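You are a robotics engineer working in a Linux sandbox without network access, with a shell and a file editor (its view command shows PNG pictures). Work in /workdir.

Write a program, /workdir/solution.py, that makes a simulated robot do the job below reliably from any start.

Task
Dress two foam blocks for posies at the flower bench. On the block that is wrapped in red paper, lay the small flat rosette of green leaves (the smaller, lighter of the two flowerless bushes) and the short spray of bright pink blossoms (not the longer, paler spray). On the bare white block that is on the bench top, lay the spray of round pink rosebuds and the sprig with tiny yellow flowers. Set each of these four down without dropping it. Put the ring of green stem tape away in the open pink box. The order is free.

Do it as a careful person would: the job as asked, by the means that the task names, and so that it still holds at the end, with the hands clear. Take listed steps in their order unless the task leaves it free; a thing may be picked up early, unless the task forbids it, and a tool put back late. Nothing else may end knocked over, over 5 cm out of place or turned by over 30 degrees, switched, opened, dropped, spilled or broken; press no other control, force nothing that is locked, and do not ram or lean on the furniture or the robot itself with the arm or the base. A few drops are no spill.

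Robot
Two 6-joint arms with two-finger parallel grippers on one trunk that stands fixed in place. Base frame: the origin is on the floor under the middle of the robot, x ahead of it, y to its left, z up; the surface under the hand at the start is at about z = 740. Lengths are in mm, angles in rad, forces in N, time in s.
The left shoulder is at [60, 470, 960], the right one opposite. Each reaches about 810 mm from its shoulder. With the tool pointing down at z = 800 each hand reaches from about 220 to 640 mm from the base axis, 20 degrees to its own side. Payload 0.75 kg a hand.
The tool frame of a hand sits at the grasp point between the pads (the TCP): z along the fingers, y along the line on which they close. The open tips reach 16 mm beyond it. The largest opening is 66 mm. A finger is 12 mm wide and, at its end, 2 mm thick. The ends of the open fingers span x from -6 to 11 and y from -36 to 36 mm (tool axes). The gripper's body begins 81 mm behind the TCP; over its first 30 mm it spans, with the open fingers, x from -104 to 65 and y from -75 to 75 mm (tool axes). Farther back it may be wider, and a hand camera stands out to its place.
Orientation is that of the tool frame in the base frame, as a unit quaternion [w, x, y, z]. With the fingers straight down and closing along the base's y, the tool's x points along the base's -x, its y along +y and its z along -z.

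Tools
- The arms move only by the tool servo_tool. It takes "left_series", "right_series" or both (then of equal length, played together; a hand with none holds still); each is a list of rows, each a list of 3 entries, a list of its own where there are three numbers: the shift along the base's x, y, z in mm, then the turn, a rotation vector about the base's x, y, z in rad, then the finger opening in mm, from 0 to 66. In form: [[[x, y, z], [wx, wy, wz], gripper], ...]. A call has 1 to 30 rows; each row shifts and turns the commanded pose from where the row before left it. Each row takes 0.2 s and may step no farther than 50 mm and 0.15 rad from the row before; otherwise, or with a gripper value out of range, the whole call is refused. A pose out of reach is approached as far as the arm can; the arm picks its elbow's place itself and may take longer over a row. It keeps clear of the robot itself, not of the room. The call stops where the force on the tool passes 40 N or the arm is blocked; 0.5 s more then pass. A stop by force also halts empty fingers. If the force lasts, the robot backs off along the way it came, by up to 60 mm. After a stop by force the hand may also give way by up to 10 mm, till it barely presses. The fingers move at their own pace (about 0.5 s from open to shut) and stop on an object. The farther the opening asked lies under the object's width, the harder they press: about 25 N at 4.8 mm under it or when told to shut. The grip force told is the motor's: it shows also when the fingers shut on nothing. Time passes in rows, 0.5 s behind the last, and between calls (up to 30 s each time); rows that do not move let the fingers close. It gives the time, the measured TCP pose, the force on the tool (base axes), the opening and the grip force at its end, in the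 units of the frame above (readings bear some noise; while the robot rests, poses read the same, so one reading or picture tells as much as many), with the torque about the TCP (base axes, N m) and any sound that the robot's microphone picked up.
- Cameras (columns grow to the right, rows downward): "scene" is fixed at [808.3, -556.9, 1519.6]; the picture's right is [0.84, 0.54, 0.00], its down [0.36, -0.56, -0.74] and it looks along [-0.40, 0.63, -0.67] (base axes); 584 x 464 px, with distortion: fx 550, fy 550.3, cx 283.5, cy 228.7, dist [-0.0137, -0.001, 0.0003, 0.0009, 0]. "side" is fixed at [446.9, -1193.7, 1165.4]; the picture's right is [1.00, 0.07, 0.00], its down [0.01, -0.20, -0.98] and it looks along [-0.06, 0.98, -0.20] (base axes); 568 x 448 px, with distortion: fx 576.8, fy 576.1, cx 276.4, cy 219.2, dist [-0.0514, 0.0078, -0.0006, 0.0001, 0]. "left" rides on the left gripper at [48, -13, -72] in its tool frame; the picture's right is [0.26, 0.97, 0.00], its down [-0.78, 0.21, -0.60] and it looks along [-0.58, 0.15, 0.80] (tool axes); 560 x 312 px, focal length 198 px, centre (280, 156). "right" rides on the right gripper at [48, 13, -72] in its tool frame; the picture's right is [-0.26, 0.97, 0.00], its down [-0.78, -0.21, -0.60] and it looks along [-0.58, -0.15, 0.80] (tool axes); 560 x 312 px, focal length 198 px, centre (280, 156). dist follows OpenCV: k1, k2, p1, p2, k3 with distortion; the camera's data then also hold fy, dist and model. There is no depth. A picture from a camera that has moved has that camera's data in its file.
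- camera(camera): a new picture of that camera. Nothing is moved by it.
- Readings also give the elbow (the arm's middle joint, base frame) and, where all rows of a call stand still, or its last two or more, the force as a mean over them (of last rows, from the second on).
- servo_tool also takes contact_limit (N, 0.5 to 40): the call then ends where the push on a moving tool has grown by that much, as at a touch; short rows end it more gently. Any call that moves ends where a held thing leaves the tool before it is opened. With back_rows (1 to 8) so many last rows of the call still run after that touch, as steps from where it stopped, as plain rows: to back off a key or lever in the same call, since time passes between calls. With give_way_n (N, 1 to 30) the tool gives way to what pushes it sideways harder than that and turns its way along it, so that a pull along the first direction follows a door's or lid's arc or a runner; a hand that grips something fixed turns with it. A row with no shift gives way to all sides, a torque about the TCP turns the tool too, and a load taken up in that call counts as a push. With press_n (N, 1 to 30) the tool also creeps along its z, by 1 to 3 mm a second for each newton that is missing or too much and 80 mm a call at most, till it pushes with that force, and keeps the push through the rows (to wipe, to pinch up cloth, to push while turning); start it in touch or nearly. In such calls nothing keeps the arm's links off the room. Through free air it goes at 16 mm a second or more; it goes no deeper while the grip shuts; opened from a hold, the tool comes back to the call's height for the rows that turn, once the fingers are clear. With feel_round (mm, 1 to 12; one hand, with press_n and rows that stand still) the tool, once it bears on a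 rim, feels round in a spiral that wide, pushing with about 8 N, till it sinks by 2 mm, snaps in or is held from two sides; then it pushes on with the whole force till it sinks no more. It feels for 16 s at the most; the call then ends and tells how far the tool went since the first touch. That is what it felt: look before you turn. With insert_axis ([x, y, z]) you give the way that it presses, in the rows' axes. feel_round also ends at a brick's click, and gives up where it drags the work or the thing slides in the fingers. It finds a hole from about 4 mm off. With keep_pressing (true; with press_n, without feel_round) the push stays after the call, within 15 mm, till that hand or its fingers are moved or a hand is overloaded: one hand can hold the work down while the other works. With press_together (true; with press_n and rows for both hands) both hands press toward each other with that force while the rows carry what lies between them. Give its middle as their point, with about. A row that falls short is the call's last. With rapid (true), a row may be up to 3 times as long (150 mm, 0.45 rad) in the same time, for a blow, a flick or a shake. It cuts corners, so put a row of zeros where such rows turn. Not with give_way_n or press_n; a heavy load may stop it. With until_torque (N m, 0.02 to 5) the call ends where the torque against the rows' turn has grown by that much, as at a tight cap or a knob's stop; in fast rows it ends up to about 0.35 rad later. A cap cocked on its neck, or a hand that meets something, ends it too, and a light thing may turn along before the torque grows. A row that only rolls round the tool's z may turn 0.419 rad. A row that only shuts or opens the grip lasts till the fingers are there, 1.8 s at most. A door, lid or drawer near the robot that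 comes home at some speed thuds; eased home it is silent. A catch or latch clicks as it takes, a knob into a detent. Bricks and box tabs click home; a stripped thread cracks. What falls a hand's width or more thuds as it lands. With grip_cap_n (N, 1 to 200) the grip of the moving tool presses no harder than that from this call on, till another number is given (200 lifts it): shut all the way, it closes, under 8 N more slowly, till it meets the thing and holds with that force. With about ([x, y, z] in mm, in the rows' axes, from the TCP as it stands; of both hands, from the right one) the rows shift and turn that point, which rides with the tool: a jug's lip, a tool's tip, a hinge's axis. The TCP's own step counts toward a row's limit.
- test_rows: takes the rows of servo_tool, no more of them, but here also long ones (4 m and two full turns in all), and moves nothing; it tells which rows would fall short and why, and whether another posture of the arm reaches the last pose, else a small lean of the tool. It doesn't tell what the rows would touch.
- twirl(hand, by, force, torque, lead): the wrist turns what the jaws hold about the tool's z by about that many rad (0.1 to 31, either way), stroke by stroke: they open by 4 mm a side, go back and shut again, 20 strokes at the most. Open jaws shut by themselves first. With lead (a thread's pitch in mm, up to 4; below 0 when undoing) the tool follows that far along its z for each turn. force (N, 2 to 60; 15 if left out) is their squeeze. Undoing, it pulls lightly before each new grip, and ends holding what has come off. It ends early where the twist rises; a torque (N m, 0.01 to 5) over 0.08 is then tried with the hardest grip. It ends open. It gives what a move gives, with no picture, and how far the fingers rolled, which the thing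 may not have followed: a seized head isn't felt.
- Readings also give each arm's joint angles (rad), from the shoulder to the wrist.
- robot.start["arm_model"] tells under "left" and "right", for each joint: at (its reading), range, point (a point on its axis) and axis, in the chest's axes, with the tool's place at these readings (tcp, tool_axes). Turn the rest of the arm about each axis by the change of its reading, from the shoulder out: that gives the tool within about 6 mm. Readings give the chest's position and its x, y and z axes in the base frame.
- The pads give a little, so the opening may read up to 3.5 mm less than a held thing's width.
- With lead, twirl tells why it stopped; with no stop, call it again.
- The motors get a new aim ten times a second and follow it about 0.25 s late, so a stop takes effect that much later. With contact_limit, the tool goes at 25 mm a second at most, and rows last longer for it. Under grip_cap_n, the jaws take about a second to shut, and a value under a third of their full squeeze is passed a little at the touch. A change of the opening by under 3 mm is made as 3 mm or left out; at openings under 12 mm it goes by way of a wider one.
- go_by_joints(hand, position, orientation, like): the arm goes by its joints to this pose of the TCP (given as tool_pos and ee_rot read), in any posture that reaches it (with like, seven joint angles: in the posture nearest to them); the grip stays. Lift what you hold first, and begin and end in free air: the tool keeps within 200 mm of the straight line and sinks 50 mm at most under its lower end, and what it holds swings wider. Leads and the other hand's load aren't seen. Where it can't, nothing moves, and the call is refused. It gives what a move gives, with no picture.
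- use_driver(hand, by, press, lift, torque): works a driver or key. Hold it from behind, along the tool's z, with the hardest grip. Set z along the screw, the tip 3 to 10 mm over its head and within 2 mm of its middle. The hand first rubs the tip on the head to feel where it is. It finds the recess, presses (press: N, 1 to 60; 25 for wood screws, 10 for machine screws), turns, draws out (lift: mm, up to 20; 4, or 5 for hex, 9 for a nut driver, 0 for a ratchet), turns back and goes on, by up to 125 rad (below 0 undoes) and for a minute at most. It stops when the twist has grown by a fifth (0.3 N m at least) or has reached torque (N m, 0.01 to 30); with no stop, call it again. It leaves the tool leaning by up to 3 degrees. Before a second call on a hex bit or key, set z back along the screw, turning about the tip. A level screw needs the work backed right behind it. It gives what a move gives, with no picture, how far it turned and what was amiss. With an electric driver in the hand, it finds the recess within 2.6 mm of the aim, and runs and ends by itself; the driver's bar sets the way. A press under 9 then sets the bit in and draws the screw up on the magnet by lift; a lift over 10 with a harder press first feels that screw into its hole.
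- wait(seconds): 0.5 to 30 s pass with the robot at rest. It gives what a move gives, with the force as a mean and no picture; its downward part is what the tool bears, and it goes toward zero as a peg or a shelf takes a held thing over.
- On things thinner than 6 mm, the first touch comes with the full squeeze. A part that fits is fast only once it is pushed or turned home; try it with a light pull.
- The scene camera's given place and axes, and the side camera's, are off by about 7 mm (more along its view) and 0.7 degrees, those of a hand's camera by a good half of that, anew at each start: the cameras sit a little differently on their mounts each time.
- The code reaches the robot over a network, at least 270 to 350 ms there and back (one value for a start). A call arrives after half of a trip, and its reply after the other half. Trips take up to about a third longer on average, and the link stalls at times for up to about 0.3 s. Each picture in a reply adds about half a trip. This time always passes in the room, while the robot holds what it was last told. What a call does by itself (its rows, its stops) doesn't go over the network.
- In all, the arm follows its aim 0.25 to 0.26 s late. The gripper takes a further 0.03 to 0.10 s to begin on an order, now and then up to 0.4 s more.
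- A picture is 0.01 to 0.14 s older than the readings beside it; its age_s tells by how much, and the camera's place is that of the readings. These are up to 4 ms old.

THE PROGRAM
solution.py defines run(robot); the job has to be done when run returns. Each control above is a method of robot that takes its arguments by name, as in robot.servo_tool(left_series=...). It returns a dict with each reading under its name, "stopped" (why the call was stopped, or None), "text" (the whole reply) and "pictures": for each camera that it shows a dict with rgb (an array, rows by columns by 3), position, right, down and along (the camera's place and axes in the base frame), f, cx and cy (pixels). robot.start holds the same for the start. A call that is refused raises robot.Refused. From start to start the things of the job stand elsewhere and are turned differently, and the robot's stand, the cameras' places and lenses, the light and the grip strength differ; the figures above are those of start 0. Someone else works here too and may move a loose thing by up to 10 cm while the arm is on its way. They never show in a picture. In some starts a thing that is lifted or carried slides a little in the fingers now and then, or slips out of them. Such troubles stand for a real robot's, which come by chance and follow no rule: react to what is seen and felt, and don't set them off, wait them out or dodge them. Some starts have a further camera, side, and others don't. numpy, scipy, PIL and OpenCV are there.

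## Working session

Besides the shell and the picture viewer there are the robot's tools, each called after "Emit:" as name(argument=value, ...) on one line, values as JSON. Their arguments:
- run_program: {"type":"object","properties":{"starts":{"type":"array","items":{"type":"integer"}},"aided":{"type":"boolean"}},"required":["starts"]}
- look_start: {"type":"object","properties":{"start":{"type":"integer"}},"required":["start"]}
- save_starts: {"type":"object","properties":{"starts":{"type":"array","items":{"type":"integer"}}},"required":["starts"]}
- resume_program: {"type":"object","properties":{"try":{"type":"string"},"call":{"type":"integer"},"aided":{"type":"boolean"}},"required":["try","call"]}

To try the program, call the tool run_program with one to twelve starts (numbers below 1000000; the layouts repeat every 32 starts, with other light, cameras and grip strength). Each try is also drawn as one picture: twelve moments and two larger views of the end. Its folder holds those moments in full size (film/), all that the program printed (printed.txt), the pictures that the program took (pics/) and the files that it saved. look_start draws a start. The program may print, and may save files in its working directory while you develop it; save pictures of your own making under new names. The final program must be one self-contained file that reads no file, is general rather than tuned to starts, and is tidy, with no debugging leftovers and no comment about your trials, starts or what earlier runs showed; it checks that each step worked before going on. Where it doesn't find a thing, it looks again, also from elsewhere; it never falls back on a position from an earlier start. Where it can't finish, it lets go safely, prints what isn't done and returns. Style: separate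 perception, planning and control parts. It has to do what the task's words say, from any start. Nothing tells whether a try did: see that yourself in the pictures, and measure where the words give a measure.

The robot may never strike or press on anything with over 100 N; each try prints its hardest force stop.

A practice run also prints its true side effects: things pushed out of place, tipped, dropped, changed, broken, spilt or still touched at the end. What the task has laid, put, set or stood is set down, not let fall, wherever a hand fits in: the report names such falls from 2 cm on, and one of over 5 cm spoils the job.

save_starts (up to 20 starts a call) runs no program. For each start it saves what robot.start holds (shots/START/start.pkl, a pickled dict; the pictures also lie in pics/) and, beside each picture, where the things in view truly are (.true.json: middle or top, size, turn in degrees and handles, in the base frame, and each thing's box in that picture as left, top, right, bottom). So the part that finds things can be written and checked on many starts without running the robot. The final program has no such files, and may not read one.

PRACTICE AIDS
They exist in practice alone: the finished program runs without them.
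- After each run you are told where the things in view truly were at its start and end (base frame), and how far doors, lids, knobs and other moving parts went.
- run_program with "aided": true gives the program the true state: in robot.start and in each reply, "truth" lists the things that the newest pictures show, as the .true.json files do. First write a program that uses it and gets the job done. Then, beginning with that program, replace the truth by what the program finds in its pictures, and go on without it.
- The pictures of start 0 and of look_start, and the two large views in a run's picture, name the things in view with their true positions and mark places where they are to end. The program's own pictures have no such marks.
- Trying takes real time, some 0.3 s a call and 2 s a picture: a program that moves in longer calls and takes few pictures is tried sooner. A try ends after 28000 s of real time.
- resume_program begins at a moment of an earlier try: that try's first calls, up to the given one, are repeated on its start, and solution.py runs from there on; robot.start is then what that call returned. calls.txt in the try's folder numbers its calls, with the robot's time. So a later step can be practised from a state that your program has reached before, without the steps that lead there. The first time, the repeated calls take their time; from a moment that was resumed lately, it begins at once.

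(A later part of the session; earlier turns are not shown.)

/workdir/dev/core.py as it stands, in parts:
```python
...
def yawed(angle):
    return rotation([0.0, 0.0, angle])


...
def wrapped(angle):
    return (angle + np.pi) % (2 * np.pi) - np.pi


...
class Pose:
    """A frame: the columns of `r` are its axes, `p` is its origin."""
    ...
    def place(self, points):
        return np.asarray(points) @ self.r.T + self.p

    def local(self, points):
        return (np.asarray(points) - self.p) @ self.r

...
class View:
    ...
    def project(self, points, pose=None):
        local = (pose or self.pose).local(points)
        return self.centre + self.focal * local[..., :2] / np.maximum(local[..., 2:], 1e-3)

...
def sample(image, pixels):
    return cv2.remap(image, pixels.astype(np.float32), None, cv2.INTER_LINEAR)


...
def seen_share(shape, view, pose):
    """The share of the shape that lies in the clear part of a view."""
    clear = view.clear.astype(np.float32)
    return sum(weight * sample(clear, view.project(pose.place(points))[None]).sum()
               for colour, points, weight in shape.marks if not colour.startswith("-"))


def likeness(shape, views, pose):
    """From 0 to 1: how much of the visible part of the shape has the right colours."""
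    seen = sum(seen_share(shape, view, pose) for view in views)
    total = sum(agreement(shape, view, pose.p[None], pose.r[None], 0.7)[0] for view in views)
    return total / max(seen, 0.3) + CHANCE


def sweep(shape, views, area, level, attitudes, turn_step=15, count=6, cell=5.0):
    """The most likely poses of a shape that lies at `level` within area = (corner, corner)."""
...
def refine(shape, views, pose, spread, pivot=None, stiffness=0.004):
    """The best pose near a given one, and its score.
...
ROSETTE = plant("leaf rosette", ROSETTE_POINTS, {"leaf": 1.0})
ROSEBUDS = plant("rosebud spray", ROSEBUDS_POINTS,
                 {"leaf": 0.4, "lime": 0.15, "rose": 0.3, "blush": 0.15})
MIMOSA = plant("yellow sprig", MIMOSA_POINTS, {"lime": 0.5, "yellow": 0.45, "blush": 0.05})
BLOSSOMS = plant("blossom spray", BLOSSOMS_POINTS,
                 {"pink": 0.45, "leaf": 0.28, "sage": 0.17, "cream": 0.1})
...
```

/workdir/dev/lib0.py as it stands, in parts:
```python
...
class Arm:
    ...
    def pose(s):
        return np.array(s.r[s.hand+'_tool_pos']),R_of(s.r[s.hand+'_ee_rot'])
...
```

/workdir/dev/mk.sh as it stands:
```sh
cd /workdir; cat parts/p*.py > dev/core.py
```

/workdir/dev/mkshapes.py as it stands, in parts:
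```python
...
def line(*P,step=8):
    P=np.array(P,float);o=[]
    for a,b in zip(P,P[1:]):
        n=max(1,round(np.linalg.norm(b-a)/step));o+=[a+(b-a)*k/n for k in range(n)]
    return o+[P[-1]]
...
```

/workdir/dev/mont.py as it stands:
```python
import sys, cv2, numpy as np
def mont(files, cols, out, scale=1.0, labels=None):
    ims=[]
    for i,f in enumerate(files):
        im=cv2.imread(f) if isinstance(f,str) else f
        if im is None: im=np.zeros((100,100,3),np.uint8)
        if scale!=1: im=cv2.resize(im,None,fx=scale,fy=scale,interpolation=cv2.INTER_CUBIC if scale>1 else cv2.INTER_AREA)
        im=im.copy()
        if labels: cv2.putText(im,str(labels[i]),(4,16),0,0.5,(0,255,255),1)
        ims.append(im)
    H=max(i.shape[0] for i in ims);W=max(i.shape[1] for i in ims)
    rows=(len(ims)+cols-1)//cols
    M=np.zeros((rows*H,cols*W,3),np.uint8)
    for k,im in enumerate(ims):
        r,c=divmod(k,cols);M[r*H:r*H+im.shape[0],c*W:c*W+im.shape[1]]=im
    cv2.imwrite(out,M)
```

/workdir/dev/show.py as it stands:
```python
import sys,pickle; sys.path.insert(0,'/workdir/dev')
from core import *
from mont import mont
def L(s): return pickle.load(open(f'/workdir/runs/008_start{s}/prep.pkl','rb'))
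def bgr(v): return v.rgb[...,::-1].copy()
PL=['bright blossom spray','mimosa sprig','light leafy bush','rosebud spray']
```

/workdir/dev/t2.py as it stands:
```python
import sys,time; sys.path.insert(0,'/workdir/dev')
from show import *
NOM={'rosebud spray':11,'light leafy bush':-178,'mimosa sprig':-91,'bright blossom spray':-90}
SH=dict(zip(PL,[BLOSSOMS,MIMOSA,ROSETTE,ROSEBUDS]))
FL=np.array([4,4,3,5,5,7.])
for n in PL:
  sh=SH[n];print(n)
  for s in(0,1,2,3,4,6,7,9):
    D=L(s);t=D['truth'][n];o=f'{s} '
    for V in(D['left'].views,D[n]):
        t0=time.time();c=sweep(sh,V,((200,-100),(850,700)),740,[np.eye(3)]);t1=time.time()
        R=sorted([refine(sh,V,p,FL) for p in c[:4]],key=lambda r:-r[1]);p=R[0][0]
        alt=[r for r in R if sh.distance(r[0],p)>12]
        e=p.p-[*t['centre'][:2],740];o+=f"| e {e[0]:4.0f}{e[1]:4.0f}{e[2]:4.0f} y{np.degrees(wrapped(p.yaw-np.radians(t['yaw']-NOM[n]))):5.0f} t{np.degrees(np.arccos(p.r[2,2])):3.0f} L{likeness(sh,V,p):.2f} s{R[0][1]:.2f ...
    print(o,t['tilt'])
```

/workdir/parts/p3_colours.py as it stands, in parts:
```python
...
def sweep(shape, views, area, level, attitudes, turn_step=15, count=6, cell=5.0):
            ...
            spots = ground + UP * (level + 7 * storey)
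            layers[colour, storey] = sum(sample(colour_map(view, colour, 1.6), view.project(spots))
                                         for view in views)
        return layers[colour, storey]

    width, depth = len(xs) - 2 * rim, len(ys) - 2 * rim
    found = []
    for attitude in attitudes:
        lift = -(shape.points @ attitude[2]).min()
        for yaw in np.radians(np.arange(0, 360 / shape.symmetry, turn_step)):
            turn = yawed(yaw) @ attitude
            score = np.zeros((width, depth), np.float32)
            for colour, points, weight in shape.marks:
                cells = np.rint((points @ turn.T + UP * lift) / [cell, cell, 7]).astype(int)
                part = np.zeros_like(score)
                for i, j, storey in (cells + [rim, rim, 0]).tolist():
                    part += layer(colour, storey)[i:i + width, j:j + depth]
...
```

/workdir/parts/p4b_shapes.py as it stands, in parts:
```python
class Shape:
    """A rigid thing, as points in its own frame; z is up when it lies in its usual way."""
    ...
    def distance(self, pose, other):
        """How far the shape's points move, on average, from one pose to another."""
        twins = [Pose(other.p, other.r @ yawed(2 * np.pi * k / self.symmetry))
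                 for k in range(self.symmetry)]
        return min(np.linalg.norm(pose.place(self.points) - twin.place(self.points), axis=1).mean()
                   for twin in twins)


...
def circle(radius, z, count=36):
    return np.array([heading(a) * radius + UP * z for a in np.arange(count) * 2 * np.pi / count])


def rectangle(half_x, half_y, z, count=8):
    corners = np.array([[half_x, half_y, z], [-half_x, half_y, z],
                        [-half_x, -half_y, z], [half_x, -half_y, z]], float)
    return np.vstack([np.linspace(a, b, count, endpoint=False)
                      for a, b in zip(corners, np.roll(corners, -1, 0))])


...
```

```bash
cd /workdir; cat > dev/t3.py <<'E'
import sys,time; sys.path.insert(0,'/workdir/dev')
from show import *
G={1:(-1,0),3:(9,-2),4:(11,4)}
ims=[]
for s in(1,3,4):
    D=L(s)
    for n,h,z,R in(('foam block','left',786,90),('wrapped foam block','left',781,90),('gift box','right',837,90),('green stem tape','right',752,60)):
        t=D['truth'][n];p=Pose([*(np.array(t['centre'][:2])+(G[s] if h=='left' else 0)),z],yawed(np.radians(t['yaw'])))
        k=np.linspace(-R,R,400);x,y=np.meshgrid(k,-k);P=p.place(np.stack([x,y,0*x],-1))
        V=D[h].views;cl=[sample(v.clear.astype(np.float32),v.project(P)).mean()-np.linalg.norm(v.pose.p-p.p)/1500 for v in V]
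        v=V[np.argmax(cl)];im=sample(bgr(v),v.project(P))
        for g in range(-80,81,20):
            u=int((g+R)/(2*R)*399)
            if 0<=u<400: im[u,::4]=(0,255,255);im[::4,u]=(0,255,255)
        ims.append(im)
mont(ims,4,'view/m0.png')
E
python dev/t3.py
```

```text
(no output)
```

View /workdir/view/m0.png

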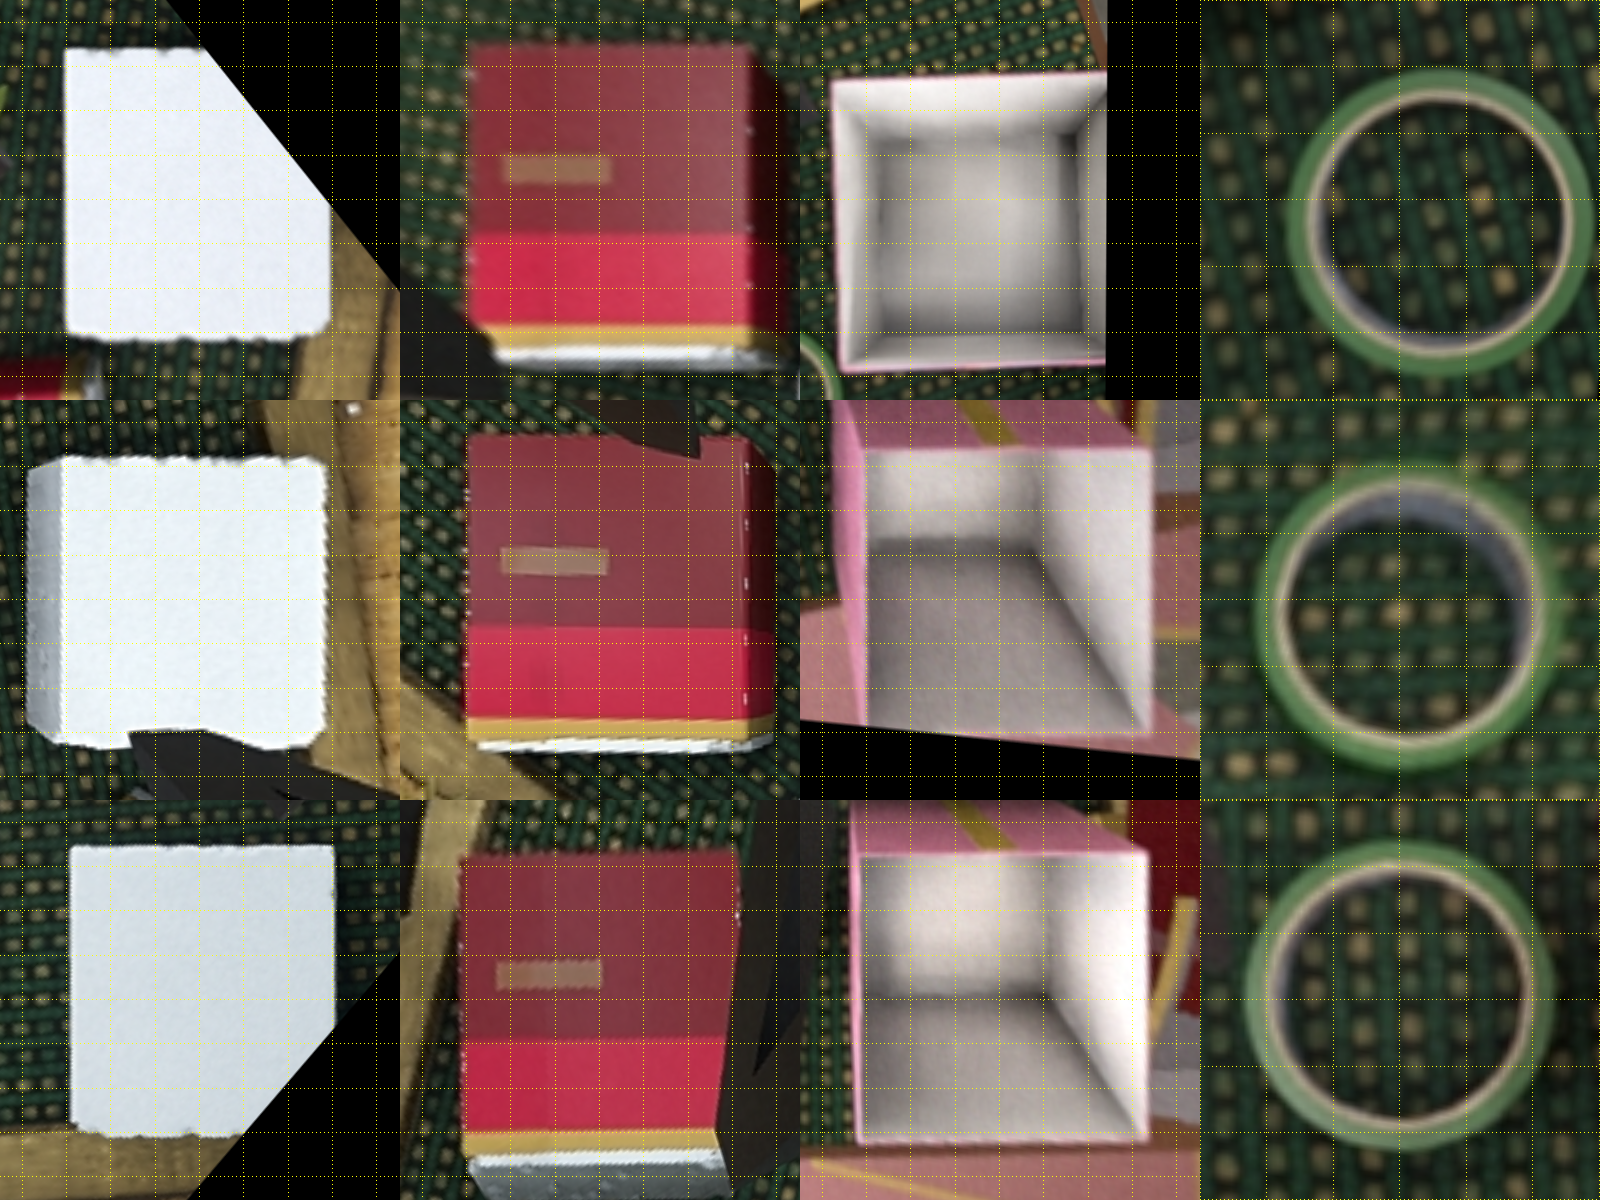

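```bash
cd /workdir; python -c "
import sys; sys.path.insert(0,'dev')
from show import *
ims=[]
for s in (0,3):
    st=L(s)['start']['pictures']
    for c in('scene','side'):
        if c in st: ims.append(st[c]['rgb'][...,::-1].copy())
ims=[cv2.resize((255*(i/255)**.6).astype(np.uint8),None,fx=1.5,fy=1.5,interpolation=cv2.INTER_CUBIC) for i in ims]
mont(ims,2,'view/m0.png')
"
```

```text
(no output)
```

View /workdir/view/m0.png

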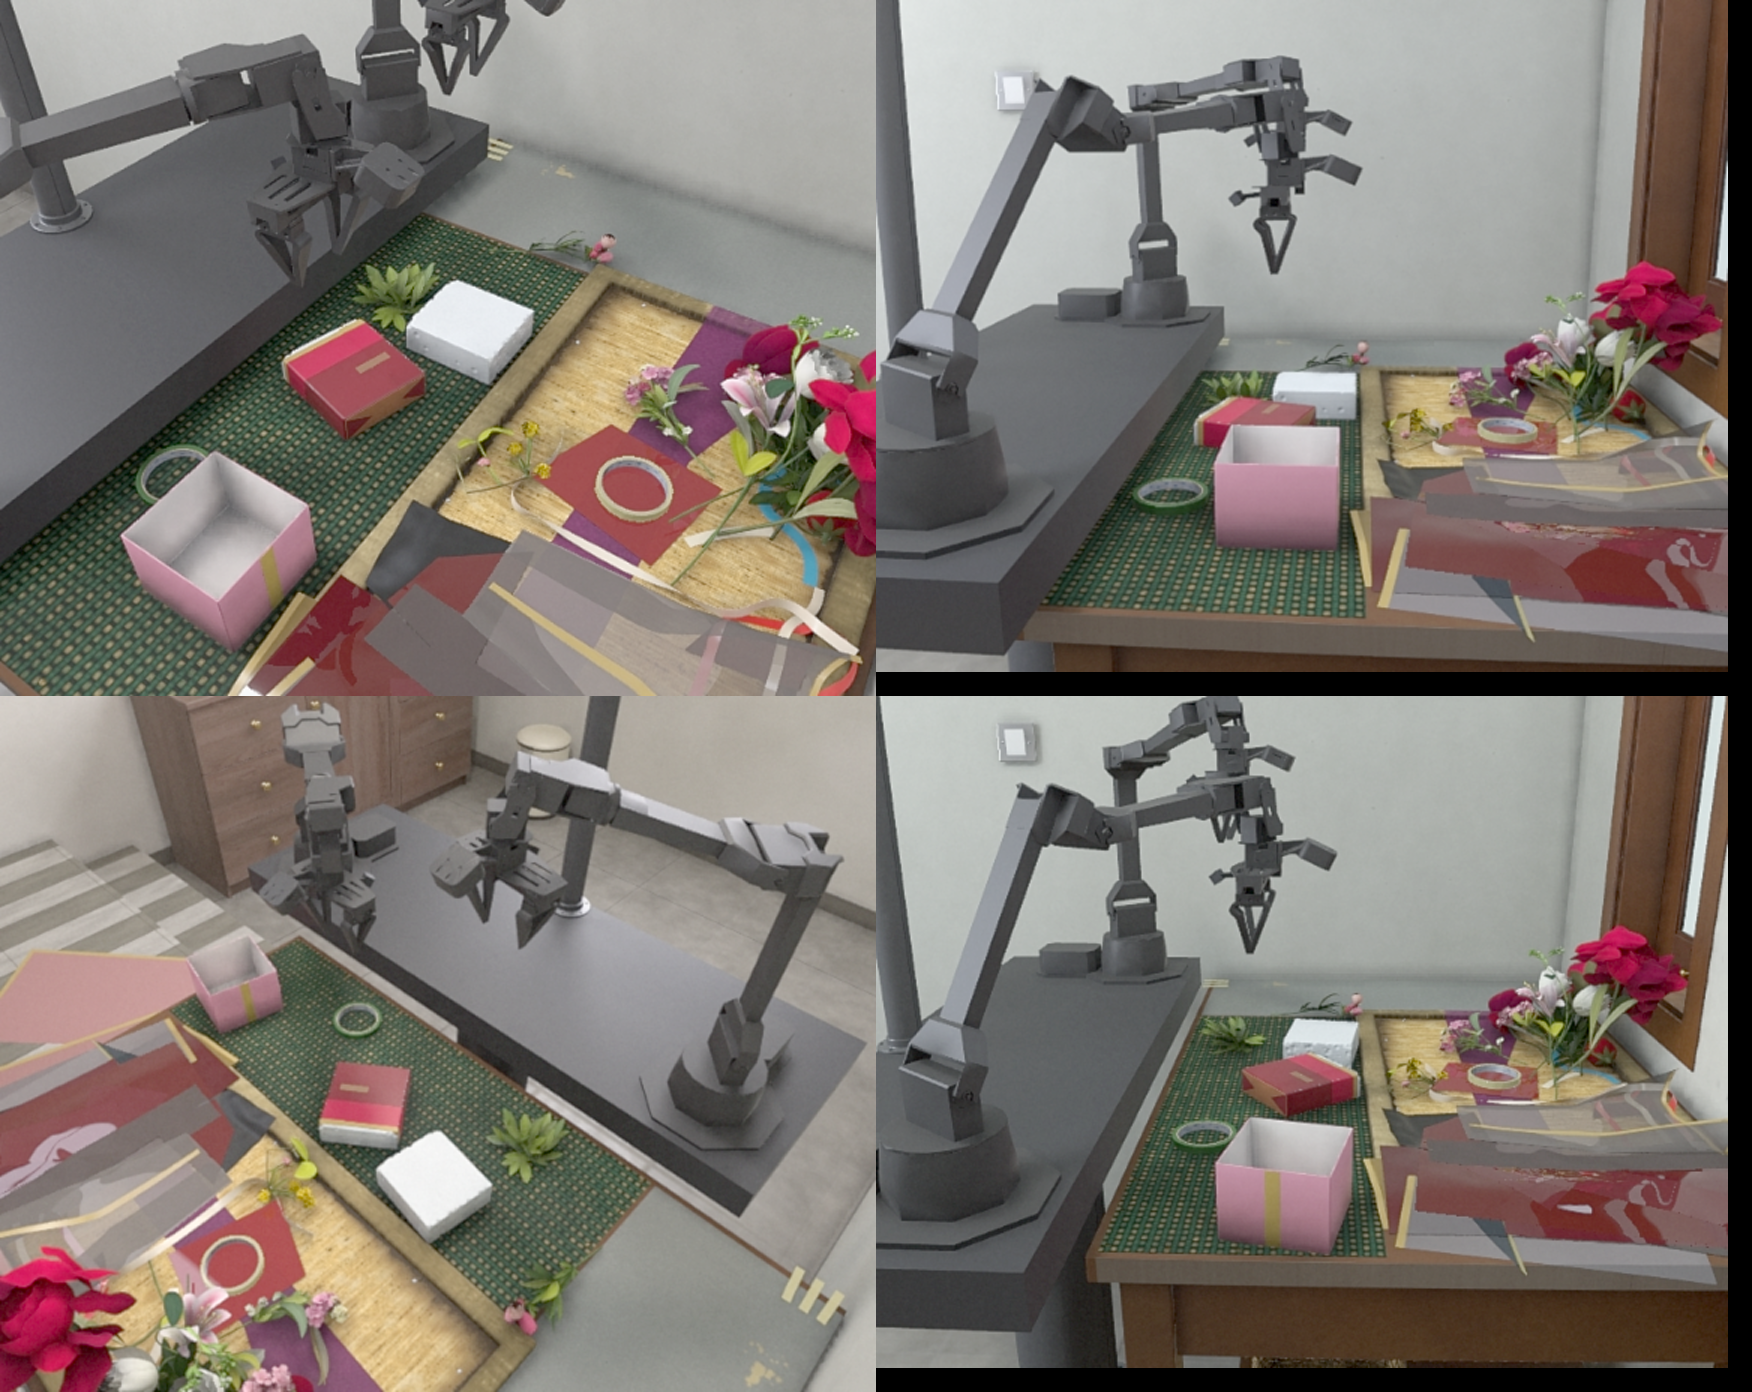

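```bash
cd /workdir; python -c "
import sys; sys.path.insert(0,'dev')
from show import *
def ray(p,u,v):
    d=np.array(p['along'])+np.array(p['right'])*(u-p['cx'])/p['f']+np.array(p['down'])*(v-p['cy'])/p['f'];return np.array(p['position']),d
for s,c,px in((0,'side',[(82.7,386.7),(232,205)]),(0,'scene',[(325,83),(0,372)]),(3,'side',[(103,384),(216,175)]),(3,'scene',[(503,332),(176,131)])):
    p=L(s)['start']['pictures'][c]
    for u,v in px:
        o,d=ray(p,u,v);print(s,c,[(o+d*(z-o[2])/d[2]).round() for z in(820,833)])
print(L(0)['start']['arm_model']['left']['point'])
"
cat >> parts/p4b_shapes.py <<'E'
RED_BLOCK = Shape("red block", {
    "red": np.vstack([rectangle(60, 61, 41) + [0, 8, 0], rectangle(35, 35, 41, 3) + [0, 8, 0],
                      rectangle(60, 61, 8, 4) + [0, 8, 0]]),
    "white": np.linspace([-55, -69, 40], [55, -69, 40], 10),
    "-red": np.linspace([-55, -61, 41], [55, -61, 41], 10),
}, {"red": 0.8, "white": 0.2, "-red": 0.2})
WHITE_BLOCK = Shape("white block", {
    "white": np.vstack([rectangle(56, 62, 46), rectangle(35, 35, 46, 3)]),
    "-white": rectangle(64, 70, 46),
}, {"white": 1.0, "-white": 0.3}, symmetry=2)
BOX = Shape("pink box", {
    "pale": np.vstack([rectangle(59, 59, 97), rectangle(35, 35, 97, 3)]),
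    "pink": np.vstack([rectangle(65, 65, 97)]),
    "-pale": rectangle(70, 70, 97),
}, {"pale": 0.8, "pink": 0.2, "-pale": 0.5}, symmetry=4)
RING = Shape("tape ring", {
    "sage": circle(43.5, 12), "cream": circle(38.5, 12),
    "-sage": np.vstack([circle(28, 12, 18), circle(56, 12, 18)]),
}, {"sage": 0.7, "cream": 0.3, "-sage": 0.4}, symmetry=36)


E
sh dev/mk.sh
cat > dev/t4.py <<'E'
import sys,time; sys.path.insert(0,'/workdir/dev')
from show import *
FL=np.array([4,4,.5,.1,.1,7.])
for n,sh,h in(('wrapped foam block',RED_BLOCK,'left'),('foam block',WHITE_BLOCK,'left'),('gift box',BOX,'right'),('green stem tape',RING,'right')):
  print(n)
  for s in(0,1,2,3,4,6,7,9):
    D=L(s);t=D['truth'][n];o=f'{s} '
    V=D[h].views
    t0=time.time();c=sweep(sh,V,((180,-500),(650,600)),740,[np.eye(3)]);t1=time.time()
    R=sorted([refine(sh,V,p,FL) for p in c[:4]],key=lambda r:-r[1]);p=R[0][0]
    alt=[r for r in R if sh.distance(r[0],p)>12]
    e=p.p-[*t['centre'][:2],740];o+=f"| e {e[0]:4.0f}{e[1]:4.0f}{e[2]:4.0f} y{np.degrees(wrapped(sh.symmetry*(p.yaw-np.radians(t['yaw']))))/sh.symmetry:5.0f} L{likeness(sh,V,p):.2f} s{R[0][1]:.2f} alt{alt[0][1] if alt else 0:.2f} {t1-t0:.1f}+{time.time()-t1:.1f}s "
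    for v in V:
        sn=seen_share(sh,v,p)
        if sn>.5:q=refine(sh,[v],p,FL)[0];o+=f' [{sn:.1f} {likeness(sh,[v],q):.2f} {sh.distance(p,q):.0f}]'
    print(o)
E
python dev/t4.py
```

```text
0 side [array([ 167., -561.,  820.]), array([ 178., -585.,  833.])]
0 side [array([176., 677., 820.]), array([186., 607., 833.])]
0 scene [array([165., 653., 820.]), array([177., 631., 833.])]
0 scene [array([ 207., -394.,  820.]), array([ 218., -397.,  833.])]
3 side [array([ 175., -573.,  820.]), array([ 183., -593.,  833.])]
3 side [array([166., 651., 820.]), array([173., 597., 833.])]
3 scene [array([168., 605., 820.]), array([179., 606., 833.])]
3 scene [array([ 198., -496.,  820.]), array([ 208., -479.,  833.])]
[[60.0, 470.0, -48.0], [60.0, 470.0, 0.0], [60.0, 470.0, 0.0], [97.1, 440.9, 302.2], [253.5, 317.9, 322.1], [331.8, 256.4, 332.1], [330.7, 257.1, 227.4]]
wrapped foam block
0 | e   -7  -8  -8 y    0 L0.86 s1.18 alt0.89 0.2+0.3s  [1.0 0.86 2] [0.7 0.89 2]
1 | e    0  -1  -7 y    1 L0.81 s1.38 alt1.06 0.1+0.3s  [0.9 0.84 3] [0.9 0.84 1] [0.7 0.90 2]
2 | e   -2  -0  -8 y   -0 L0.82 s1.20 alt1.06 0.1+0.3s  [1.0 0.77 4] [0.7 0.93 2]
3 | e    7  -6  -7 y   -1 L0.84 s1.39 alt1.11 0.1+0.3s  [0.8 0.83 2] [1.0 0.90 2] [0.6 0.89 2]
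4 | e   12   1  -8 y    2 L0.83 s1.00 alt0.66 0.1+0.3s  [0.8 0.90 2]
6 | e    2 -10  -8 y   -0 L0.81 s1.28 alt1.14 0.1+0.3s  [0.9 0.68 2] [0.7 0.93 1] [0.7 0.90 2]
7 | e   -0  -2  -7 y   -0 L0.84 s1.53 alt1.14 0.1+0.3s  [1.0 0.88 2] [0.9 0.86 2] [0.8 0.88 1]
9 | e   14  -3  -8 y    0 L0.86 s1.60 alt1.13 0.1+0.3s  [1.0 0.82 2] [0.9 0.90 1] [0.7 0.93 3]
foam block
0 | e    4 -14 -46 y   -3 L0.78 s1.61 alt1.43 0.1+0.3s  [1.0 0.86 3] [0.9 0.90 13] [0.8 0.88 6]
1 | e    8   4 -46 y   89 L0.80 s1.95 alt1.84 0.1+0.3s  [0.8 0.88 10] [0.8 0.88 7] [0.9 0.87 9] [0.7 0.94 1]
2 | e   11   9 -46 y   84 L0.77 s1.81 alt1.81 0.1+0.3s  [0.8 0.84 11] [0.7 0.93 9] [0.8 0.89 17] [0.7 0.92 6]
3 | e   20  -8 -46 y   87 L0.79 s1.88 alt1.81 0.1+0.3s  [0.9 0.87 12] [0.8 0.91 7] [1.0 0.81 4] [0.6 0.94 5]
4 | e   14   6 -46 y    1 L0.77 s1.58 alt1.39 0.1+0.3s  [0.9 0.87 9] [0.8 0.86 3] [0.8 0.85 4]
6 | e    5  -2 -46 y    2 L0.76 s1.84 alt1.72 0.1+0.3s  [0.9 0.87 8] [0.8 0.86 5] [0.8 0.87 6] [0.6 0.92 9]
7 | e   12  -3 -46 y   -1 L0.80 s1.85 alt1.82 0.1+0.3s  [0.9 0.84 2] [0.7 0.93 10] [0.9 0.88 11] [0.6 0.93 10]
9 | e   16   1 -46 y    0 L0.79 s1.84 alt1.73 0.1+0.3s  [0.9 0.87 7] [0.6 0.86 7] [1.0 0.85 2] [0.6 0.92 11]
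gift box
0 | e   58 -14 -97 y   -0 L0.38 s0.51 alt0.42 0.1+0.3s  [0.7 0.56 10] [0.9 0.65 15] [0.9 0.48 7] [0.9 0.59 5] [0.6 0.14 12]
1 | e   22 -16 -97 y    2 L0.42 s0.65 alt0.61 0.1+0.3s  [0.5 0.72 10] [0.7 0.72 8] [1.0 0.43 15] [1.0 0.60 4] [0.7 0.36 12]
2 | e  -15 -46 -97 y    3 L0.49 s0.57 alt0.54 0.1+0.2s  [0.9 0.66 3] [0.8 0.57 9]
3 | e   16 -27 -97 y   -1 L0.47 s0.73 alt0.00 0.1+0.3s  [0.6 0.45 8] [1.0 0.42 14] [0.8 0.61 14]
4 | e   13 -10 -97 y   -0 L0.44 s0.85 alt0.66 0.1+0.2s  [0.8 0.52 2] [1.0 0.39 10] [1.0 0.45 9] [0.9 0.67 2] [0.7 0.49 5]
6 | e   33 -29 -97 y    0 L0.45 s0.77 alt0.70 0.1+0.2s  [0.6 0.68 12] [0.8 0.53 1] [1.0 0.52 16] [1.0 0.58 3]
7 | e   40 -20 -97 y    1 L0.38 s0.45 alt0.37 0.1+0.2s  [0.8 0.45 5] [0.8 0.31 6] [1.0 0.55 2] [0.5 0.14 18]
9 | e   10 -77 -97 y    1 L0.56 s0.62 alt0.47 0.1+0.2s  [0.7 0.80 13] [0.8 0.63 7]
green stem tape
0 | e   12   1 -10 y   -1 L0.40 s0.31 alt0.00 0.1+0.1s  [0.6 0.44 3] [0.9 0.43 6]
1 | e  -11  11  -7 y   -3 L0.67 s1.48 alt0.00 0.1+0.1s  [0.8 0.83 2] [1.0 0.86 3] [0.7 0.74 3] [1.0 0.78 2] [0.9 0.79 4]
2 | e   -2  -1  -7 y   -0 L0.63 s1.55 alt0.00 0.1+0.1s  [1.0 0.80 2] [1.0 0.74 3] [1.0 0.77 2] [1.0 0.68 3] [1.0 0.71 3]
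3 | e    3   4  -7 y   -1 L0.65 s1.20 alt0.00 0.1+0.1s  [0.6 0.87 4] [0.6 0.85 3] [0.9 0.73 2] [0.8 0.76 2] [1.0 0.79 3]
4 | e   -1   1 -10 y   -3 L0.55 s0.65 alt0.00 0.1+0.1s  [1.0 0.60 4] [1.0 0.73 1]
6 | e    6   6  -7 y   -4 L0.62 s1.22 alt0.00 0.1+0.1s  [0.7 0.82 2] [0.6 0.82 3] [1.0 0.64 2] [0.9 0.75 2] [1.0 0.75 3]
7 | e    2   7  -8 y    3 L0.61 s1.43 alt0.00 0.1+0.1s  [1.0 0.74 2] [0.7 0.78 2] [1.0 0.76 2] [1.0 0.66 3] [1.0 0.65 3]
9 | e   -4  -0  -9 y    3 L0.59 s1.20 alt0.00 0.1+0.1s  [0.6 0.77 2] [0.7 0.76 4] [0.8 0.59 3] [1.0 0.67 2] [1.0 0.69 4]
```

```bash
cd /workdir; sed -i 's/        lift = -(shape.points @ attitude\[2\]).min()/        lift = shape.points[:, 2].min() - (shape.points @ attitude[2]).min()/' parts/p3_colours.py; sh dev/mk.sh; python dev/t4.py | cut -c1-150;  python dev/t2.py | cut -c1-140
```

```text
wrapped foam block
0 | e   -5  -3  -1 y   -0 L0.84 s1.17 alt0.87 0.2+0.3s  [1.0 0.83 1] [0.8 0.88 0]
1 | e   -2   4  -0 y   -0 L0.84 s1.45 alt0.99 0.1+0.3s  [0.9 0.80 1] [0.9 0.87 3] [0.7 0.88 1]
2 | e    0   5  -1 y    0 L0.82 s1.20 alt1.00 0.1+0.3s  [1.0 0.74 2] [0.7 0.92 0]
3 | e    5  -2  -0 y   -1 L0.86 s1.42 alt1.25 0.1+0.3s  [0.8 0.81 1] [1.0 0.89 0] [0.6 0.87 1]
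4 | e   10   6  -0 y    1 L0.82 s0.97 alt0.63 0.1+0.3s  [0.8 0.84 1]
6 | e    0  -1  -0 y   -0 L0.80 s1.27 alt1.11 0.1+0.3s  [0.9 0.68 0] [0.7 0.86 1] [0.6 0.90 1]
7 | e   -1   2  -1 y   -0 L0.84 s1.54 alt1.02 0.1+0.3s  [1.0 0.84 1] [0.9 0.85 1] [0.8 0.87 0]
9 | e   13   2  -1 y   -0 L0.84 s1.49 alt1.32 0.1+0.3s  [1.0 0.78 1] [0.9 0.87 0] [0.7 0.92 1]
foam block
0 | e   -3  -4  -0 y   -1 L0.98 s1.99 alt1.34 0.1+0.3s  [0.9 0.98 1] [0.8 0.99 1] [0.8 0.99 2]
1 | e   -3   2  -0 y   -0 L0.97 s2.41 alt1.80 0.1+0.3s  [0.8 0.99 1] [0.8 0.99 1] [0.8 0.91 2] [0.5 1.00 0]
2 | e   -1   6  -1 y    2 L0.97 s2.37 alt1.72 0.1+0.3s  [0.8 1.00 2] [0.6 0.97 3] [0.8 0.97 1] [0.6 1.00 2] [0.5 0.99 2]
3 | e    4  -3  -0 y   -1 L0.97 s2.34 alt1.74 0.1+0.3s  [0.9 0.98 1] [0.7 1.00 1] [0.9 0.94 1]
4 | e    6   6  -1 y    0 L0.96 s1.98 alt1.46 0.1+0.3s  [0.9 0.99 1] [0.7 0.98 2] [0.7 0.93 4]
6 | e    2  -3  -0 y   -0 L0.98 s2.45 alt1.78 0.1+0.3s  [0.9 0.99 1] [0.8 1.00 0] [0.8 0.92 4]
7 | e   -2  -0  -1 y   -0 L0.99 s2.35 alt1.65 0.1+0.3s  [0.9 0.99 1] [0.6 0.99 2] [0.8 0.98 1]
9 | e   13  -1  -0 y   -0 L0.97 s2.34 alt1.68 0.1+0.3s  [0.8 0.97 2] [0.6 1.00 1] [1.0 0.93 1]
gift box
0 | e   12   0  -0 y   -0 L0.79 s1.76 alt0.47 0.1+0.4s  [0.8 0.84 1] [0.6 0.80 1] [0.9 0.82 1]
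1 | e   -5  13   0 y    2 L0.87 s1.79 alt0.00 0.1+0.4s  [0.7 0.87 1] [0.7 0.90 2] [0.9 0.84 2]
2 | e   -1  -1   0 y    1 L0.82 s1.58 alt0.00 0.1+0.4s  [0.8 0.85 1] [0.5 0.87 2] [0.9 0.82 1]
3 | e    3   4  -0 y    1 L0.84 s1.62 alt0.00 0.1+0.4s  [1.0 0.84 0] [0.8 0.87 1]
4 | e    0   1   0 y   -0 L0.83 s2.37 alt0.00 0.1+0.4s  [0.8 0.85 2] [0.8 0.79 2] [1.0 0.85 1] [0.8 0.86 1] [0.7 0.85 1]
6 | e    7   3  -0 y   -0 L0.85 s1.98 alt0.00 0.1+0.4s  [0.8 0.86 1] [0.8 0.87 3] [0.9 0.83 2]
7 | e    3   5  -0 y    0 L0.79 s1.46 alt0.00 0.1+0.4s  [0.8 0.82 1] [0.6 0.78 2] [0.9 0.81 0]
9 | e   -3  -1   0 y   -2 L0.86 s1.15 alt0.00 0.1+0.4s  [0.6 0.90 1] [0.6 0.83 2]
green stem tape
0 | e   13   1  -0 y    3 L0.62 s0.89 alt0.00 0.1+0.1s  [0.6 0.49 0] [0.9 0.47 0]
1 | e  -10  10  -0 y    5 L0.82 s2.49 alt0.00 0.1+0.1s  [0.8 0.87 1] [1.0 0.90 2] [0.7 0.75 2] [1.0 0.79 2] [1.0 0.83 2]
2 | e   -3  -2  -1 y   -4 L0.72 s2.29 alt0.00 0.1+0.1s  [1.0 0.79 3] [1.0 0.74 0] [1.0 0.76 2] [1.0 0.65 1] [1.0 0.68 1]
3 | e    4   3  -0 y   -3 L0.81 s2.25 alt0.00 0.1+0.1s  [0.6 0.89 1] [0.6 0.88 3] [0.9 0.77 2] [0.8 0.77 0] [1.0 0.81 0]
4 | e   -0   1   0 y    4 L0.81 s1.30 alt0.00 0.1+0.1s  [1.0 0.77 1] [1.0 0.87 2]
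6 | e    6   4  -0 y   -5 L0.78 s2.23 alt0.00 0.1+0.1s  [0.7 0.86 0] [0.6 0.85 1] [1.0 0.69 1] [0.9 0.77 1] [1.0 0.79 0]
7 | e    0   5  -1 y    3 L0.70 s2.10 alt0.00 0.1+0.1s  [1.0 0.73 1] [0.7 0.79 1] [1.0 0.75 0] [1.0 0.65 1] [1.0 0.66 1]
9 | e   -3  -2  -0 y   -1 L0.70 s1.78 alt0.00 0.1+0.1s  [0.6 0.79 1] [0.7 0.79 2] [0.8 0.62 1] [1.0 0.67 3] [1.0 0.70 2]
bright blossom spray
0 | e    0 -12  -1 y   -1 t  2 L0.74 s1.07 alt0.61 0.5+0.6s | e   -1 -14  -3 y   -1 t  1 L0.82 s1.13 alt0.37 0.2+0.2s  9
1 | e   -2   4  -2 y    2 t  4 L0.78 s1.53 alt0.56 0.4+0.4s | e   -0  -1   0 y   -0 t  1 L0.85 s1.21 alt0.28 0.1+0.2s  9
2 | e   -4  12  -4 y    4 t  6 L0.76 s1.39 alt0.59 0.4+0.4s | e    1   8  -7 y    0 t  1 L0.86 s1.20 alt0.33 0.1+0.2s  9
3 | e    6  -6  -3 y    1 t  4 L0.76 s1.87 alt0.54 0.4+0.4s | e    9  -9  -2 y   -1 t  1 L0.82 s1.14 alt0.26 0.1+0.2s  9
4 | e    5   5  -3 y    1 t  4 L0.77 s1.56 alt0.54 0.4+0.5s | e    8   5  -4 y    0 t  1 L0.82 s1.13 alt0.28 0.1+0.2s  9
6 | e    7  -7  -5 y   -0 t  5 L0.75 s1.62 alt0.62 0.4+0.5s | e    5 -10   2 y   -1 t  1 L0.82 s1.14 alt0.27 0.1+0.2s  9
7 | e    0  -1  -3 y    2 t  3 L0.79 s1.78 alt0.58 0.4+0.4s | e   -0  -4  -1 y   -0 t  1 L0.84 s1.18 alt0.28 0.1+0.2s  9
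9 | e   15  -7  -7 y    0 t  7 L0.73 s1.77 alt0.63 0.4+0.4s | e   18  -9  -6 y   -1 t  1 L0.82 s1.13 alt0.32 0.1+0.2s  9
mimosa sprig
0 | e   -3 -11  -2 y   -0 t  2 L0.88 s1.59 alt0.57 0.2+0.3s | e   -2 -11  -1 y   -0 t  3 L0.93 s1.36 alt0.25 0.1+0.1s  34
1 | e    0  -0  -2 y    1 t  1 L0.91 s1.58 alt0.50 0.2+0.3s | e    1  -2  -1 y    0 t  2 L0.92 s1.34 alt0.24 0.1+0.1s  33
2 | e    4   5  -3 y    1 t  1 L0.88 s1.67 alt0.48 0.2+0.3s | e    4   5  -4 y    1 t  2 L0.93 s1.34 alt0.24 0.1+0.1s  33
3 | e    7  -7  -2 y    1 t  1 L0.92 s1.39 alt0.00 0.2+0.3s | e    8  -7  -2 y    0 t  2 L0.91 s1.32 alt0.27 0.1+0.1s  33
4 | e   11   3  -2 y    1 t  1 L0.90 s1.53 alt0.54 0.2+0.3s | e   10   3  -2 y    1 t  2 L0.89 s1.28 alt0.19 0.1+0.1s  33
6 | e    3  -9  -2 y   -1 t  1 L0.86 s1.41 alt0.46 0.3+0.3s | e    3  -8   1 y   -1 t  2 L0.90 s1.30 alt0.26 0.1+0.1s  33
7 | e    1  -3  -3 y    1 t  1 L0.91 s1.51 alt0.48 0.2+0.3s | e    1  -3  -2 y    0 t  1 L0.91 s1.31 alt0.27 0.1+0.1s  33
9 | e   15  -7  -5 y   -1 t  1 L0.88 s1.40 alt0.00 0.2+0.3s | e   16  -6  -5 y   -1 t  2 L0.92 s1.32 alt0.27 0.1+0.1s  33
light leafy bush
0 | e  571 -26  -1 y   86 t 21 L0.65 s0.73 alt0.70 0.1+0.4s | e   -2  -7  -4 y   -2 t  5 L0.84 s1.16 alt0.88 0.1+0.2s  2
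1 | e   -1   1  -7 y    0 t  3 L0.85 s1.41 alt1.28 0.1+0.4s | e   -2   1  -5 y    0 t  3 L0.88 s1.25 alt1.03 0.1+0.2s  2
2 | e    2   6  -3 y    0 t  3 L0.92 s1.42 alt1.26 0.1+0.4s | e    1   5  -4 y   -0 t  3 L0.96 s1.40 alt1.11 0.1+0.1s  2
3 | e    9  -1  -4 y   -1 t  1 L0.90 s1.59 alt1.34 0.1+0.4s | e    9  -0  -3 y   -1 t  2 L0.93 s1.36 alt1.02 0.1+0.2s  2
4 | e   12   5  -1 y    1 t  2 L0.87 s1.22 alt1.07 0.1+0.4s | e   11   5  -4 y   -0 t  2 L0.93 s1.36 alt1.02 0.1+0.1s  2
6 | e    7  -2  -2 y    0 t  5 L0.94 s1.90 alt1.77 0.1+0.4s | e    7   0  -3 y   -2 t  2 L0.97 s1.42 alt1.15 0.1+0.2s  2
7 | e    4   3  -4 y    1 t  4 L0.90 s1.60 alt1.44 0.1+0.4s | e    3   3  -4 y   -1 t  3 L0.94 s1.38 alt1.08 0.1+0.2s  2
9 | e   19   2  -3 y   -0 t  3 L0.92 s1.14 alt1.05 0.1+0.4s | e   17  -0  -3 y   -3 t  2 L0.96 s1.41 alt1.16 0.1+0.1s  2
rosebud spray
0 | e    4  -2  -2 y   -3 t 11 L0.76 s1.04 alt0.40 0.2+0.2s | e    3  -2   1 y   -3 t  8 L0.92 s1.30 alt0.29 0.1+0.1s  34
1 | e   -0  -4  -3 y    1 t  5 L0.88 s1.74 alt0.56 0.2+0.2s | e   -2  -2  -3 y    0 t  0 L0.91 s1.32 alt0.29 0.1+0.1s  26
2 | e   -8   5  -3 y    0 t  3 L0.85 s1.79 alt0.56 0.2+0.2s | e  -10   4  -2 y    0 t  2 L0.89 s1.14 alt0.22 0.1+0.1s  26
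3 | e   10   0  -1 y   -3 t 10 L0.68 s0.94 alt0.64 0.2+0.2s | e    8   0   4 y   -2 t  7 L0.88 s1.23 alt0.26 0.1+0.1s  31
4 | e    0   5  -1 y   -0 t  2 L0.79 s1.62 alt0.65 0.2+0.2s | e    2   7  -5 y    1 t  1 L0.90 s1.29 alt0.29 0.1+0.1s  26
6 | e    1   0  -1 y   -2 t  2 L0.79 s1.23 alt0.66 0.2+0.2s | e    2  -1  -2 y   -1 t  2 L0.90 s1.29 alt0.29 0.1+0.1s  26
7 | e   -4   2   0 y   -0 t  3 L0.84 s1.17 alt0.67 0.2+0.2s | e   -4   2  -1 y    1 t  3 L0.91 s1.31 alt0.29 0.1+0.1s  28
9 | e   16  -0  -1 y    0 t  3 L0.83 s1.49 alt0.53 0.2+0.3s | e   14   3  -0 y   -1 t  3 L0.93 s1.35 alt0.36 0.1+0.1s  26
```

```bash
cd /workdir; cat > dev/extra.py <<'E'
EXTRA={
'MIMOSA':{'drop':lambda g,p:(p[0]>44 and p[1]>21),
  'plain':line((-8,-64,12),(18,-31,13),(35,-1,15))+line((18,-31,13),(-34,4,20))+line((-8,-64,12),(-42,-33,20))+line((35,-1,15),(50,10,20))+line((35,-1,15),(7,24,17))},
'BLOSSOMS':{'plain':line((-5,-44,15),(65,-66,5))},
}
E
python dev/mkshapes.py; sh dev/mk.sh
cat > dev/t5.py <<'E'
import sys,time; sys.path.insert(0,'/workdir/dev')
from show import *
SH=dict(zip(PL,[BLOSSOMS,MIMOSA,ROSETTE,ROSEBUDS]))
FL=np.array([4,4,3,5,5,7.])
def over(v,sh,p,o=440,h=95,dots=True):
    c=p.place(sh.middle);u=v.project(c);r=h*v.focal/v.pose.local(c)[2];k=o/(2*r)
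    im=cv2.warpAffine(bgr(v),np.array([[1/k,0,u[0]-r],[0,1/k,u[1]-r]]),(o,o),flags=cv2.WARP_INVERSE_MAP|cv2.INTER_CUBIC)
    if dots:
        for q in (v.project(p.place(sh.points))-u+r)*k: cv2.circle(im,tuple(int(x) for x in q),1,(255,255,0),-1)
    return im
if __name__=='__main__':
  ims=[]
  for n in PL[:2]+PL[3:]:
    sh=SH[n]
    for s in(0,3):
        D=L(s);V=D[n]
        p=refine(sh,V,sweep(sh,V,((200,-100),(850,700)),740,[np.eye(3)])[0],FL)[0]
        ims+=[over(v,sh,p) for v in V]
  mont(ims,4,'view/m0.png')
E
python dev/t5.py
```

```text
ROSETTE {'plain': 18, 'leaf': 167}
ROSEBUDS {'plain': 38, 'rose': 16, 'leaf': 48, 'blush': 5, 'lime': 2}
MIMOSA {'lime': 37, 'plain': 47, 'yellow': 33, 'blush': 2}
BLOSSOMS {'plain': 44, 'cream': 25, 'pink': 49, 'sage': 23, 'leaf': 36}
```

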